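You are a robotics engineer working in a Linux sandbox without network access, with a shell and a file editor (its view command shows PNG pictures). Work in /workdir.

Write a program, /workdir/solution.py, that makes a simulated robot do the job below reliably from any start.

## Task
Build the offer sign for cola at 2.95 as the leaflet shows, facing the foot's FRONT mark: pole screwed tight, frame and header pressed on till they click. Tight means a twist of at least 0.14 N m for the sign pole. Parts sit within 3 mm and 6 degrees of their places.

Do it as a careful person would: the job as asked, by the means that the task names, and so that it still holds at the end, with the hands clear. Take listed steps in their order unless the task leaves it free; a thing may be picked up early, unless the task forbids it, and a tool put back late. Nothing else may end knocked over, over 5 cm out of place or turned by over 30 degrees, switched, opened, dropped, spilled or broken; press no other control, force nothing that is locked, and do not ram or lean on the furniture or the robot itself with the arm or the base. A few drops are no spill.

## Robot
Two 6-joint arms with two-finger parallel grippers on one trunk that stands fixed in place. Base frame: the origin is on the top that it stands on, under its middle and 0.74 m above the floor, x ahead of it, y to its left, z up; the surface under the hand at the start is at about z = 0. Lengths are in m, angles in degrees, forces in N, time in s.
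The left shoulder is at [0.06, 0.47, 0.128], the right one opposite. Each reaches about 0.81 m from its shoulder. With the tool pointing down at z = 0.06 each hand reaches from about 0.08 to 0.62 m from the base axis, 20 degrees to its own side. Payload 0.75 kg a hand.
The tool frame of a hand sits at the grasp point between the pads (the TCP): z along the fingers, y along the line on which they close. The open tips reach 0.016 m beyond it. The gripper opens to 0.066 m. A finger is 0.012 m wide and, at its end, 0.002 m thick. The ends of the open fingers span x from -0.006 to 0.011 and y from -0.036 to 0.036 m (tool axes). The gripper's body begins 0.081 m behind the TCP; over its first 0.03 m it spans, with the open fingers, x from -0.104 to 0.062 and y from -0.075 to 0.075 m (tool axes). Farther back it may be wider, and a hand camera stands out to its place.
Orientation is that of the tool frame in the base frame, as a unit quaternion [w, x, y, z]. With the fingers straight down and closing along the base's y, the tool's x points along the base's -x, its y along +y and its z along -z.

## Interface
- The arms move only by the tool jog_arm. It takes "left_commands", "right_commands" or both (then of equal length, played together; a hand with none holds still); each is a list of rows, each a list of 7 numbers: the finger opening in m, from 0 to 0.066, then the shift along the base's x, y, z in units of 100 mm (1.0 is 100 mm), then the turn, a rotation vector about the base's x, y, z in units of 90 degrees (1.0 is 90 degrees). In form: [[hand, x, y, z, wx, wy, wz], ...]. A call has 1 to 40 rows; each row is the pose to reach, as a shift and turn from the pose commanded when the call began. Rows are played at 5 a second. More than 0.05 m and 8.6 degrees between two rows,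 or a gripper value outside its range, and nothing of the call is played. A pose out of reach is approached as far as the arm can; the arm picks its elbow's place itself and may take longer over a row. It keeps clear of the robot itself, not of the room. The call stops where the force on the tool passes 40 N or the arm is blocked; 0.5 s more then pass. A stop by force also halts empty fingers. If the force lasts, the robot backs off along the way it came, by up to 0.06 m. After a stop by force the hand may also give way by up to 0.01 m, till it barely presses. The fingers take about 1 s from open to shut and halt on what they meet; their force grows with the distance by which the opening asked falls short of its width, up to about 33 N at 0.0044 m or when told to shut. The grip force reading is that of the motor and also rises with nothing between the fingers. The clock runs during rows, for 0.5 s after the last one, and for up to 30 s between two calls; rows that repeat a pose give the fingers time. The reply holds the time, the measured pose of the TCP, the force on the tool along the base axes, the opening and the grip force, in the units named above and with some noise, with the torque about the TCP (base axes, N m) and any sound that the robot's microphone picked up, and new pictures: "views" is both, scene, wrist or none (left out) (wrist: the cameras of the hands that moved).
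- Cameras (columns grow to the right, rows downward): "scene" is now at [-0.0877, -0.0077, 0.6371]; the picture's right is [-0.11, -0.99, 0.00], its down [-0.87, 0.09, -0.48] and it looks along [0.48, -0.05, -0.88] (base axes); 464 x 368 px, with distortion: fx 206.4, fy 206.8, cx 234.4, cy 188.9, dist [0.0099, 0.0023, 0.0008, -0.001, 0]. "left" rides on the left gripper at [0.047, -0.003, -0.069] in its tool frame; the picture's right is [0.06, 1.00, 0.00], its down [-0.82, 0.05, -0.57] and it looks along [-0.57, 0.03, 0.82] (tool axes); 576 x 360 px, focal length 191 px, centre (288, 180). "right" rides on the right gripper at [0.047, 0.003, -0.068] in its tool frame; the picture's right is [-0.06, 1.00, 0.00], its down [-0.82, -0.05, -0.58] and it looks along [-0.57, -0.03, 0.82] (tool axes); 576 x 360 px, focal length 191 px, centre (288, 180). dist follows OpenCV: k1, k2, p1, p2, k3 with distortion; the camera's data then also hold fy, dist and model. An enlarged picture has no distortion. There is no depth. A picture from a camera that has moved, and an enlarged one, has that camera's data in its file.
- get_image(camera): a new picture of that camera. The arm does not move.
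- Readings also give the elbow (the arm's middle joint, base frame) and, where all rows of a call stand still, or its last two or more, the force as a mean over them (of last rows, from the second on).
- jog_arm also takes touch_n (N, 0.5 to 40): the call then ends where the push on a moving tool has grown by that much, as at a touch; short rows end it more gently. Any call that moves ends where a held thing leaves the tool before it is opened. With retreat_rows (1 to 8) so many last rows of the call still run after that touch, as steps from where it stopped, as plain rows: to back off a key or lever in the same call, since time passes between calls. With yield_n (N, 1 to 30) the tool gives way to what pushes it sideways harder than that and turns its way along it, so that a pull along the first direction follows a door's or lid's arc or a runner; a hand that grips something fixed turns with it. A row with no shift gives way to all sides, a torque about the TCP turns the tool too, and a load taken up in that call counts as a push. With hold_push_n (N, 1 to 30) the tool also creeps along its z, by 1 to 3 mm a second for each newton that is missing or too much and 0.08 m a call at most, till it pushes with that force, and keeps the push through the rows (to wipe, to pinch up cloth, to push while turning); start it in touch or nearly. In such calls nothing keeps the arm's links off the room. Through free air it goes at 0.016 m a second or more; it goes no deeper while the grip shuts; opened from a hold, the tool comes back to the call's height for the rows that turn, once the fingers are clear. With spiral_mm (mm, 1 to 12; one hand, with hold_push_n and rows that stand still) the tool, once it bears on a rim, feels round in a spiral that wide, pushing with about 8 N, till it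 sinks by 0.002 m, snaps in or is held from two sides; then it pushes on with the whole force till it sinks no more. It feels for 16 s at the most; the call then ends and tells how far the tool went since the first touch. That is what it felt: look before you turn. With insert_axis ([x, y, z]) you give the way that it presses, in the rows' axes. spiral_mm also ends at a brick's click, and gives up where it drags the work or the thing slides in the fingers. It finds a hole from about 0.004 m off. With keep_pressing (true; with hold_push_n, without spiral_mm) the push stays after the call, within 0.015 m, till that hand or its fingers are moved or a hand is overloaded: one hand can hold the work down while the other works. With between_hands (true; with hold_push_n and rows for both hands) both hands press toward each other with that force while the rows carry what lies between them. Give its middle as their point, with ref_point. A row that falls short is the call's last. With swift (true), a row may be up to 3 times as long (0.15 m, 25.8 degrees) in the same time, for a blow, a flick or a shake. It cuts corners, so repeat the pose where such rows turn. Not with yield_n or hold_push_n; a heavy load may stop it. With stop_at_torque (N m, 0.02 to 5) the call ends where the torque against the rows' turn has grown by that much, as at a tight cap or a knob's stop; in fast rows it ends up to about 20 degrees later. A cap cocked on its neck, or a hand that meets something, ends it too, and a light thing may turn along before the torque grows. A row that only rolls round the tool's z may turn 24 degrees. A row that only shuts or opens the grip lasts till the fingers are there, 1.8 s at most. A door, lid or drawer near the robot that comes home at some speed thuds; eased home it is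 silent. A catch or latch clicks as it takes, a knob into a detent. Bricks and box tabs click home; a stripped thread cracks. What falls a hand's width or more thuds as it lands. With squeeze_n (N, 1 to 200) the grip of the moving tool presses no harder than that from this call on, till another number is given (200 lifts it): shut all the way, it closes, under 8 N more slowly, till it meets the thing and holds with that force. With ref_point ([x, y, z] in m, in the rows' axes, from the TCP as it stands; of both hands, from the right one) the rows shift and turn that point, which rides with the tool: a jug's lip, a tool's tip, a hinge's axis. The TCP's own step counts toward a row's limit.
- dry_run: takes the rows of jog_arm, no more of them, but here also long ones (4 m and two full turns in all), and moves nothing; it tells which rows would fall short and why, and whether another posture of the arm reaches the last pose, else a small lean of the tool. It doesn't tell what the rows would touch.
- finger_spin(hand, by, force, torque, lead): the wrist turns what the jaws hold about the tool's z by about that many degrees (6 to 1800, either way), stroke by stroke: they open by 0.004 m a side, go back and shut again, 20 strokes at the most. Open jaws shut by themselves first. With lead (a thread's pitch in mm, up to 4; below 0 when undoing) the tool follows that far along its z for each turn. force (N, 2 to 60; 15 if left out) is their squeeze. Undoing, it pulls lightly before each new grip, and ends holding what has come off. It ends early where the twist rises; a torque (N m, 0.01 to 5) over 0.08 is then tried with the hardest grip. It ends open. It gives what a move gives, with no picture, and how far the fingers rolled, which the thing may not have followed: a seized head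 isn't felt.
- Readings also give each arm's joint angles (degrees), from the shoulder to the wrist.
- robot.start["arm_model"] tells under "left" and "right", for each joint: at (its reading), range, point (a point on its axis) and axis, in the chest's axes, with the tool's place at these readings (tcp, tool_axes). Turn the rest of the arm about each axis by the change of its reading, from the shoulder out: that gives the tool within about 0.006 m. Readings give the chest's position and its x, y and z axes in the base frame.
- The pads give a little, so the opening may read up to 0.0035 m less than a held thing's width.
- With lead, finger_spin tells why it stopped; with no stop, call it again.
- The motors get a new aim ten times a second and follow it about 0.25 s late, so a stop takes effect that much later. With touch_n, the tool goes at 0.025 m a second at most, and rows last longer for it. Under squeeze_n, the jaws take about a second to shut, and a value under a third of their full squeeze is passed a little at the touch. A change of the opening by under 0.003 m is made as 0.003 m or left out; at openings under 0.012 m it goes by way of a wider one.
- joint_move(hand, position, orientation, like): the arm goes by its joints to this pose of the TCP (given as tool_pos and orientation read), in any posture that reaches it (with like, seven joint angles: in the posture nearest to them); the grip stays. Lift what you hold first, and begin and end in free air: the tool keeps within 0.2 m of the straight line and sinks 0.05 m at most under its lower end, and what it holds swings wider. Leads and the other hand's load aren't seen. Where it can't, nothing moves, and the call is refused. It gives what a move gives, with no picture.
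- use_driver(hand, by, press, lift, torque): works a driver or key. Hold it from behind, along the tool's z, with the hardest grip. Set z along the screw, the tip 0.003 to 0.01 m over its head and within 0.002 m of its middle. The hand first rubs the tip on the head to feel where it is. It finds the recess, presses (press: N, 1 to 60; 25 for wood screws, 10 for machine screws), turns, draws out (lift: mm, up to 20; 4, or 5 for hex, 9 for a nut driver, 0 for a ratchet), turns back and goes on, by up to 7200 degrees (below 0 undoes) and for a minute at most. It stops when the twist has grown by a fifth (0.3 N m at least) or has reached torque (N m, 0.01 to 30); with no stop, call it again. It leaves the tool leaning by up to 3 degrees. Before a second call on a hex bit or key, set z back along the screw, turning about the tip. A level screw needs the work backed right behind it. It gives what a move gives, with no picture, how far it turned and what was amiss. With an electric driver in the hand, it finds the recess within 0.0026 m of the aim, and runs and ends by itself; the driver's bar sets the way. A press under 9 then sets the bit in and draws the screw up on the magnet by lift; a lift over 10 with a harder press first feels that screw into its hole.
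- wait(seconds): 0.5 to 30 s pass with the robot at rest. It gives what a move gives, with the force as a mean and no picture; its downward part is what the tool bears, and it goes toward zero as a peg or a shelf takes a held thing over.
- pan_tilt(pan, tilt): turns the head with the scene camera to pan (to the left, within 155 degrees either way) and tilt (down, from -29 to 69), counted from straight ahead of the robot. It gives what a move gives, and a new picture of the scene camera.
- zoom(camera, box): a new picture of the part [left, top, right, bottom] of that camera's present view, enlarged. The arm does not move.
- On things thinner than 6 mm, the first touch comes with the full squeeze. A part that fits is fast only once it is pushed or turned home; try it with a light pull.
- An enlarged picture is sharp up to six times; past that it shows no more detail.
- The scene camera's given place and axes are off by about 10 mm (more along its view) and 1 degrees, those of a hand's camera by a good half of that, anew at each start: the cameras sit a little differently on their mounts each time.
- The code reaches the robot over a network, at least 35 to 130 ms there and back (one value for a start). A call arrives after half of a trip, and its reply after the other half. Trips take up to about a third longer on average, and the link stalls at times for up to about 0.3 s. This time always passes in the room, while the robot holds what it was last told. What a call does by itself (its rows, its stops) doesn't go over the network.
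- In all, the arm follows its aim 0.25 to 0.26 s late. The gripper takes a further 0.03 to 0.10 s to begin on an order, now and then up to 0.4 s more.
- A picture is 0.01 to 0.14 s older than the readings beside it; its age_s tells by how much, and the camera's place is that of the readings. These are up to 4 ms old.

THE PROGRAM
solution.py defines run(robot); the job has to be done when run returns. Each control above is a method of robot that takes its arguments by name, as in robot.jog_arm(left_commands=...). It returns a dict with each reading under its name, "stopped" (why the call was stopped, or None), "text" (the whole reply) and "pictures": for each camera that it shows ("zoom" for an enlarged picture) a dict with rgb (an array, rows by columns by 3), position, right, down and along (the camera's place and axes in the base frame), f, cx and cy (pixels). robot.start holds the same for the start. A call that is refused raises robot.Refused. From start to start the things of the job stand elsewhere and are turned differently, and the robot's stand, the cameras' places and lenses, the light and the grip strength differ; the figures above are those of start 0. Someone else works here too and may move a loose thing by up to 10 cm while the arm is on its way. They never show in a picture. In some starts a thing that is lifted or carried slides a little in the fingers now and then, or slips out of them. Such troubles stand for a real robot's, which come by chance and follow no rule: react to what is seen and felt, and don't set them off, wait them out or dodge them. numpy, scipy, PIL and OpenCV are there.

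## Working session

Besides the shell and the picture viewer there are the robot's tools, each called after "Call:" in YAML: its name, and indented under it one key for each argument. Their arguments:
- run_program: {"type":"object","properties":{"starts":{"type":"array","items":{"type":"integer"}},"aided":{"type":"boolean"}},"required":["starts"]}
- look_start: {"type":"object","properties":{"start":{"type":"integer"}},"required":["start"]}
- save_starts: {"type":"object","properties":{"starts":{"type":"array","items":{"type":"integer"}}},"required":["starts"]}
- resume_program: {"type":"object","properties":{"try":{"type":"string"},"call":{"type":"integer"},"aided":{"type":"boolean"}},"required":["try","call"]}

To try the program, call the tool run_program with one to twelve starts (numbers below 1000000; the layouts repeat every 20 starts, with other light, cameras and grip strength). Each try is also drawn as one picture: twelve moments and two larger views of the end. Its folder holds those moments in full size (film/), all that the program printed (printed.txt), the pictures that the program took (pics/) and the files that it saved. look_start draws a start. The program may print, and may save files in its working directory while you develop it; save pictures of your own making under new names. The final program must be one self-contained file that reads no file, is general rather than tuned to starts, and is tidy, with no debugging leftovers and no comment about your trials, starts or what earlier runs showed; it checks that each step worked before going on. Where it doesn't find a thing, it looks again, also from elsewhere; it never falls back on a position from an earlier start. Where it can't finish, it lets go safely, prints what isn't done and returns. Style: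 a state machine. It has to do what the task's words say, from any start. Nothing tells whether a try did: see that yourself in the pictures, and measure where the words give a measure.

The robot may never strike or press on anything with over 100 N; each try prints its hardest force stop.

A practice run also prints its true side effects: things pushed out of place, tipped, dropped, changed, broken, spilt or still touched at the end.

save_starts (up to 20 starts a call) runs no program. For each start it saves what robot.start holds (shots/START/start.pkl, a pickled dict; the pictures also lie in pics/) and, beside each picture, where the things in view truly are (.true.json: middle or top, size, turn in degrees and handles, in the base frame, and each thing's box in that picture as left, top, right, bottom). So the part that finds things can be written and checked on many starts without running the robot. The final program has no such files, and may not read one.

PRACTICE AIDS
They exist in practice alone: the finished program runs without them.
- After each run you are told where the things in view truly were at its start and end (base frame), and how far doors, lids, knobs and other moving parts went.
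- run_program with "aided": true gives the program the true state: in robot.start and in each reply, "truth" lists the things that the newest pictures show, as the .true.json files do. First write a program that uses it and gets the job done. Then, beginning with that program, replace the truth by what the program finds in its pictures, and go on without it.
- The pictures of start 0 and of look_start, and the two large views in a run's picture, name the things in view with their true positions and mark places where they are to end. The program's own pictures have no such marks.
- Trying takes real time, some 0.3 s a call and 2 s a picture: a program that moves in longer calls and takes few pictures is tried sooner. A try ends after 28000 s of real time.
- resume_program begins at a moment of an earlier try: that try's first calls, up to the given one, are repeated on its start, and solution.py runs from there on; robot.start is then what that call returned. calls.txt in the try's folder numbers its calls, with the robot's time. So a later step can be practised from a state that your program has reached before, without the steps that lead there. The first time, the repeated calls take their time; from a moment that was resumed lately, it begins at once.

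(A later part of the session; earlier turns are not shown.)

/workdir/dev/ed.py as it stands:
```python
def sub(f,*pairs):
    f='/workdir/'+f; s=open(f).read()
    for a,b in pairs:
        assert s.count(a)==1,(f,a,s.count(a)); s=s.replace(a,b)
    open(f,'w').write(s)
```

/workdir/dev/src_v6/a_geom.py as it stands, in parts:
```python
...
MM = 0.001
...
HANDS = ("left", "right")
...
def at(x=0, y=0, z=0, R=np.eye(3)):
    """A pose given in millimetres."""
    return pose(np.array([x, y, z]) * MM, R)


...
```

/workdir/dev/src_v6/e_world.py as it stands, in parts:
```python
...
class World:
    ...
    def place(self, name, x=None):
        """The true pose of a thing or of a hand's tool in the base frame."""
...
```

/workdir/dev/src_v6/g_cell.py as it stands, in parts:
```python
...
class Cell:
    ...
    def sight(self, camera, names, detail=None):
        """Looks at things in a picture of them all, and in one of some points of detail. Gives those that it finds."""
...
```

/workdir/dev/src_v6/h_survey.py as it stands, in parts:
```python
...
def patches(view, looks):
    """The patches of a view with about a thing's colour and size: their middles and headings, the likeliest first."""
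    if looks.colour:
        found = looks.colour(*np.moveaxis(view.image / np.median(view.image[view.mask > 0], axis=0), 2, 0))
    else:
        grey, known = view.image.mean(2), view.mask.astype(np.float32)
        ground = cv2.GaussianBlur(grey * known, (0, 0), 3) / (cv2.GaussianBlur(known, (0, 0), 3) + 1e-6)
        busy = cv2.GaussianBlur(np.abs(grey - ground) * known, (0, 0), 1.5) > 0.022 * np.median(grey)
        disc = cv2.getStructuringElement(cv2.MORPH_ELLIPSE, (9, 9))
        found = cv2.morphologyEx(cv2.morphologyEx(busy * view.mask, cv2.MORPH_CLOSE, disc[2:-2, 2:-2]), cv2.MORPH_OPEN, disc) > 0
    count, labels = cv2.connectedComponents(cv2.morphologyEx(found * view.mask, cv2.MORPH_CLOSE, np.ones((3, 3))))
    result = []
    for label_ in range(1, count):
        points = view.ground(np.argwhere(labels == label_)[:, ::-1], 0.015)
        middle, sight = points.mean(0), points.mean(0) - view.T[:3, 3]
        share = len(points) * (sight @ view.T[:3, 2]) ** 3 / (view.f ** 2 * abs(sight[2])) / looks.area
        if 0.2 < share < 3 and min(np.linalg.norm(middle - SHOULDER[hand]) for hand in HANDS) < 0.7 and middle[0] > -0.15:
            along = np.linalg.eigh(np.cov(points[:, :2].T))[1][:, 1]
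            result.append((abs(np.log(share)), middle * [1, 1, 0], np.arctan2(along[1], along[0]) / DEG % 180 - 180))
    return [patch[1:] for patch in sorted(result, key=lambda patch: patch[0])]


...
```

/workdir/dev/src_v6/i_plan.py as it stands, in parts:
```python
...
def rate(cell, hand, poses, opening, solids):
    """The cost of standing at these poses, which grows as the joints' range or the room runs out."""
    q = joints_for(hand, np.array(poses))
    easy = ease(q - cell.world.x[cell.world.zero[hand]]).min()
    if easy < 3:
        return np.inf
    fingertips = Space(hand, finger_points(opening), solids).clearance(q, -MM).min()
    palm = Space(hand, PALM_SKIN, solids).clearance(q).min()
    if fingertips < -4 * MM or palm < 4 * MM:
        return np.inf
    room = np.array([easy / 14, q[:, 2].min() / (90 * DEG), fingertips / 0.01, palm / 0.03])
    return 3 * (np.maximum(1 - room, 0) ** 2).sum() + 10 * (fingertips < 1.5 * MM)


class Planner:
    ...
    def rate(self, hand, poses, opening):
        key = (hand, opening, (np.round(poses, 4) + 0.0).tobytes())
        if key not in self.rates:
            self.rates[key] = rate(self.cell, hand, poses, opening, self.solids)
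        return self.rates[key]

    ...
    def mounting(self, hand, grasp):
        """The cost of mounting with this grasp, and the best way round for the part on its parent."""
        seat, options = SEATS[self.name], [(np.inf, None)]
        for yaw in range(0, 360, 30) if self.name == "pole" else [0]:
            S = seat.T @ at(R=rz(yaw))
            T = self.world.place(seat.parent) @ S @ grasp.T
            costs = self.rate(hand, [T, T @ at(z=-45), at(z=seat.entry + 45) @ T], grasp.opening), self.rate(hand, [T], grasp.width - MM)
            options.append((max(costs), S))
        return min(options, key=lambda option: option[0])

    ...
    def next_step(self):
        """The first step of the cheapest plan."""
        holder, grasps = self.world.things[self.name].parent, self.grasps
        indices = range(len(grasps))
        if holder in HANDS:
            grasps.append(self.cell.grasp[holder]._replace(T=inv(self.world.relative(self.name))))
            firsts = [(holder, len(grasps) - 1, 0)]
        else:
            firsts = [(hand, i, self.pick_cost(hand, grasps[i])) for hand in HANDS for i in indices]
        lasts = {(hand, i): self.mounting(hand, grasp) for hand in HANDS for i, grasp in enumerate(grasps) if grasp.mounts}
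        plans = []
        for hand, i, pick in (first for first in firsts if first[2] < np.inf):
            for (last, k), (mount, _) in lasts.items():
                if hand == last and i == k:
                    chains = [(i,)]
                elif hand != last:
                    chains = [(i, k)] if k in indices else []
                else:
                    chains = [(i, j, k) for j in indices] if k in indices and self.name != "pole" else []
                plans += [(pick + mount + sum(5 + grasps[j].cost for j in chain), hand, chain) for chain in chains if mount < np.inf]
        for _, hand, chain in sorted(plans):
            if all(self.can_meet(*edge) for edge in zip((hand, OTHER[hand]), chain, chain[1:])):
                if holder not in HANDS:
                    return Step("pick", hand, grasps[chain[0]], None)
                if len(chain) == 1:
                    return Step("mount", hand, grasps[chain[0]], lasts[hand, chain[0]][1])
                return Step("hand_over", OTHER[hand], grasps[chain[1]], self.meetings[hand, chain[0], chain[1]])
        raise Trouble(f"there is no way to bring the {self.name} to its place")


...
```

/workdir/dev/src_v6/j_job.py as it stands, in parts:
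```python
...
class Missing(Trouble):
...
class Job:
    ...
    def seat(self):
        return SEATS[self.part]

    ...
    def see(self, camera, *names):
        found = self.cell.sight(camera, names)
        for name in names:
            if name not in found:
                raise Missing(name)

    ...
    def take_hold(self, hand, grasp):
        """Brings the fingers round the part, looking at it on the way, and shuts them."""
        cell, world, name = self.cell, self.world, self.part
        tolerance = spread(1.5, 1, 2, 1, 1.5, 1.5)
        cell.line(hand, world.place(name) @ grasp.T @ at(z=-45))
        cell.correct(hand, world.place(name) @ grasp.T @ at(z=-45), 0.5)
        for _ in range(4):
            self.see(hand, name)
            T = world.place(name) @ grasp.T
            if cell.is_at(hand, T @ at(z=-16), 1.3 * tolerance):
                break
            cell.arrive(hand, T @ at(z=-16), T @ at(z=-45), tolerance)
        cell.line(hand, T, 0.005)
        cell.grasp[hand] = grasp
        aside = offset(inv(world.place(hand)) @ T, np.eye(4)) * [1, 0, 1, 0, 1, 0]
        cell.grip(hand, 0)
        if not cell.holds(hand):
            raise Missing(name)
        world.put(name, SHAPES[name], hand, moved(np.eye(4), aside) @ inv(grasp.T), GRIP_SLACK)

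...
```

```bash
cd /workdir && export OMP_NUM_THREADS=1 OPENBLAS_NUM_THREADS=1 && cat > /tmp/e.py <<'E'
exec(open('/workdir/dev/ed.py').read())
sub('src/i_plan.py',
("""    return 3 * (np.maximum(1 - room, 0) ** 2).sum() + 10 * (fingertips < 1.5 * MM)""",
 """    return 3 * (np.maximum(1 - room, 0) ** 2).sum() + 10 * (fingertips < 1.5 * MM) + 6 * (easy < 8)"""),
("""            costs = self.rate(hand, [T, T @ at(z=-45), at(z=seat.entry + 45) @ T], grasp.opening), self.rate(hand, [T], grasp.width - MM)
            options.append((max(costs), S))
""","""            if self.rate(hand, [T], grasp.width - MM) < np.inf:
                options.append((self.rate(hand, [T, T @ at(z=-45), at(z=seat.entry + 45) @ T], grasp.opening), S))
"""),
("""                if hand == last and i == k:
                    chains = [(i,)]
""","""                if hand == last and i == k:
                    chains, mount = [(i,)], mount / 2 if holder in HANDS else mount
"""))
sub('src/j_job.py',
("""        for _ in range(4):
            self.see(hand, name)
            T = world.place(name) @ grasp.T
""","""        for _ in range(4):
            if not cell.sight(hand, [name]) and world.things[name].parent not in HANDS:
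                raise Missing(name)
            T = world.place(name) @ grasp.T
"""))
sub('src/h_survey.py',("middle[0] > -0.15","middle[0] > -0.08"))
E
python3 /tmp/e.py && python3 dev/t_plan.py 0 1 2 3 4 > /tmp/p_after 2>&1; diff /tmp/p_before /tmp/p_after | cut -c1-700; python3 dev/mk.py
```

```text
1,5c1,5
< == 0 pole l 0,0,44/60 M q3=97 e28 L40; frame l -65,14,9/90 HO r 0,0,14/0 M q3=85 e47 L36; cola r 0,0,60/0 M q3=92 e43 L45; two r 0,0,60/0 M q3=79 e11 L36; nine r 0,0,60/0 M q3=65 e10 L28; five r 0,0,60/0 HO l 9,0,14/90 HO r 0,0,60/15 M q3=71 e45 L28; header l 65,3,19/90 HO r 0,0,27/15 M q3=89 e15 L40
< == 1 pole l 0,0,44/75 M q3=129 e20 L36; frame l 0,0,14/0 M q3=88 e49 L30; cola l 0,0,60/15 M q3=62 e25 L21; two r 0,0,60/45 M q3=57 e30 L24; nine l 0,0,60/45 HO r 9,0,14/90 HO l 0,0,60/0 M q3=83 e40 L26; five l 0,0,60/15 M q3=82 e36 L24; header l 0,0,27/15 M q3=81 e41 L26
< == 2 pole l 0,0,9/90 HO r 0,0,44/30 M q3=97 e24 L29; frame l 0,0,14/0 M q3=94 e52 L29; cola r 0,0,60/15 M q3=87 e56 L43; two r 0,0,60/15 M q3=71 e45 L29; nine r 0,0,60/30 M q3=76 e44 L23 NOPATH; five r 0,0,60/30 M q3=62 e36 L23 NOPATH; header l 0,0,27/15 M q3=95 e55 L29
< == 3 pole l 0,0,44/45 M q3=75 e30 L34; frame r 58,0,52/30 HO l -65,14,9/90 HO r 0,0,14/0 M q3=93 e52 L50; cola r 0,0,60/15 M q3=85 e23 L34; two r 0,0,60/0 M q3=84 e21 L42; nine r 0,0,60/0 M q3=93 e43 L50; five r 0,0,60/15 M q3=111 e47 L44; header l -65,3,19/90 HO r 0,0,27/15 M q3=94 e27 L39
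< == 4 pole l 0,0,44/75 M q3=117 e29 L47; frame l 0,0,14/0 M q3=89 e27 L33; cola r 0,0,60/30 M q3=59 e33 L20; two r 0,0,60/30 M q3=79 e43 L26; nine r 0,0,60/15 M q3=74 e47 L33; five r 0,0,60/0 M q3=67 e35 L43; header l 0,0,27/15 M q3=89 e33 L33
---
> == 0 pole l 0,0,44/60 M q3=97 e28 L40; frame l 65,14,9/90 HO r 0,0,14/10 M q3=95 e53 L36; cola r 0,0,60/0 M q3=93 e14 L45; two r 0,0,60/15 M q3=94 e16 L40; nine r 0,0,60/0 M q3=65 e10 L28; five r 9,0,59/15 M q3=69 e11 L28; header l 65,3,19/90 HO r 0,0,27/15 M q3=89 e15 L40
> == 1 pole l 0,0,44/75 M q3=129 e20 L36; frame l 0,0,14/0 M q3=88 e49 L30; cola r 26,0,59/45 M q3=59 e32 L20; two r 0,0,60/45 M q3=57 e30 L24; nine l 0,0,60/45 M q3=71 e18 L26; five l 0,0,60/30 M q3=80 e30 L24; header l 0,0,27/15 M q3=81 e41 L26
> == 2 pole l 0,0,9/90 HO r 0,0,44/30 M q3=97 e24 L29; frame l 0,0,14/0 M q3=94 e52 L29; cola r 0,0,60/15 M q3=87 e56 L43; two r 0,0,60/15 M q3=71 e45 L43; nine r 0,0,60/30 M q3=76 e44 L40 NOPATH; five r 0,0,60/30 M q3=62 e36 L37; header l 0,0,27/15 M q3=95 e55 L29
> == 3 pole l 0,0,44/45 M q3=75 e30 L34; frame l -80,0,14/45 HO r 0,0,14/10 M q3=102 e27 L50; cola r 0,0,60/15 M q3=85 e23 L34; two r 0,0,60/15 M q3=97 e28 L44; nine r 0,0,60/0 M q3=94 e24 L50; five r 0,0,60/0 M q3=102 e27 L50; header l -65,3,19/90 HO r 0,0,27/15 M q3=94 e27 L39
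> == 4 pole l 0,0,44/75 M q3=117 e29 L47; frame l 0,0,14/0 M q3=89 e27 L33; cola r 0,0,60/30 M q3=59 e33 L26; two r 0,0,60/30 M q3=79 e43 L26; nine r 0,0,60/30 M q3=91 e39 L33; five r 0,0,60/15 M q3=85 e54 L43; header l 0,0,27/15 M q3=89 e33 L33
```

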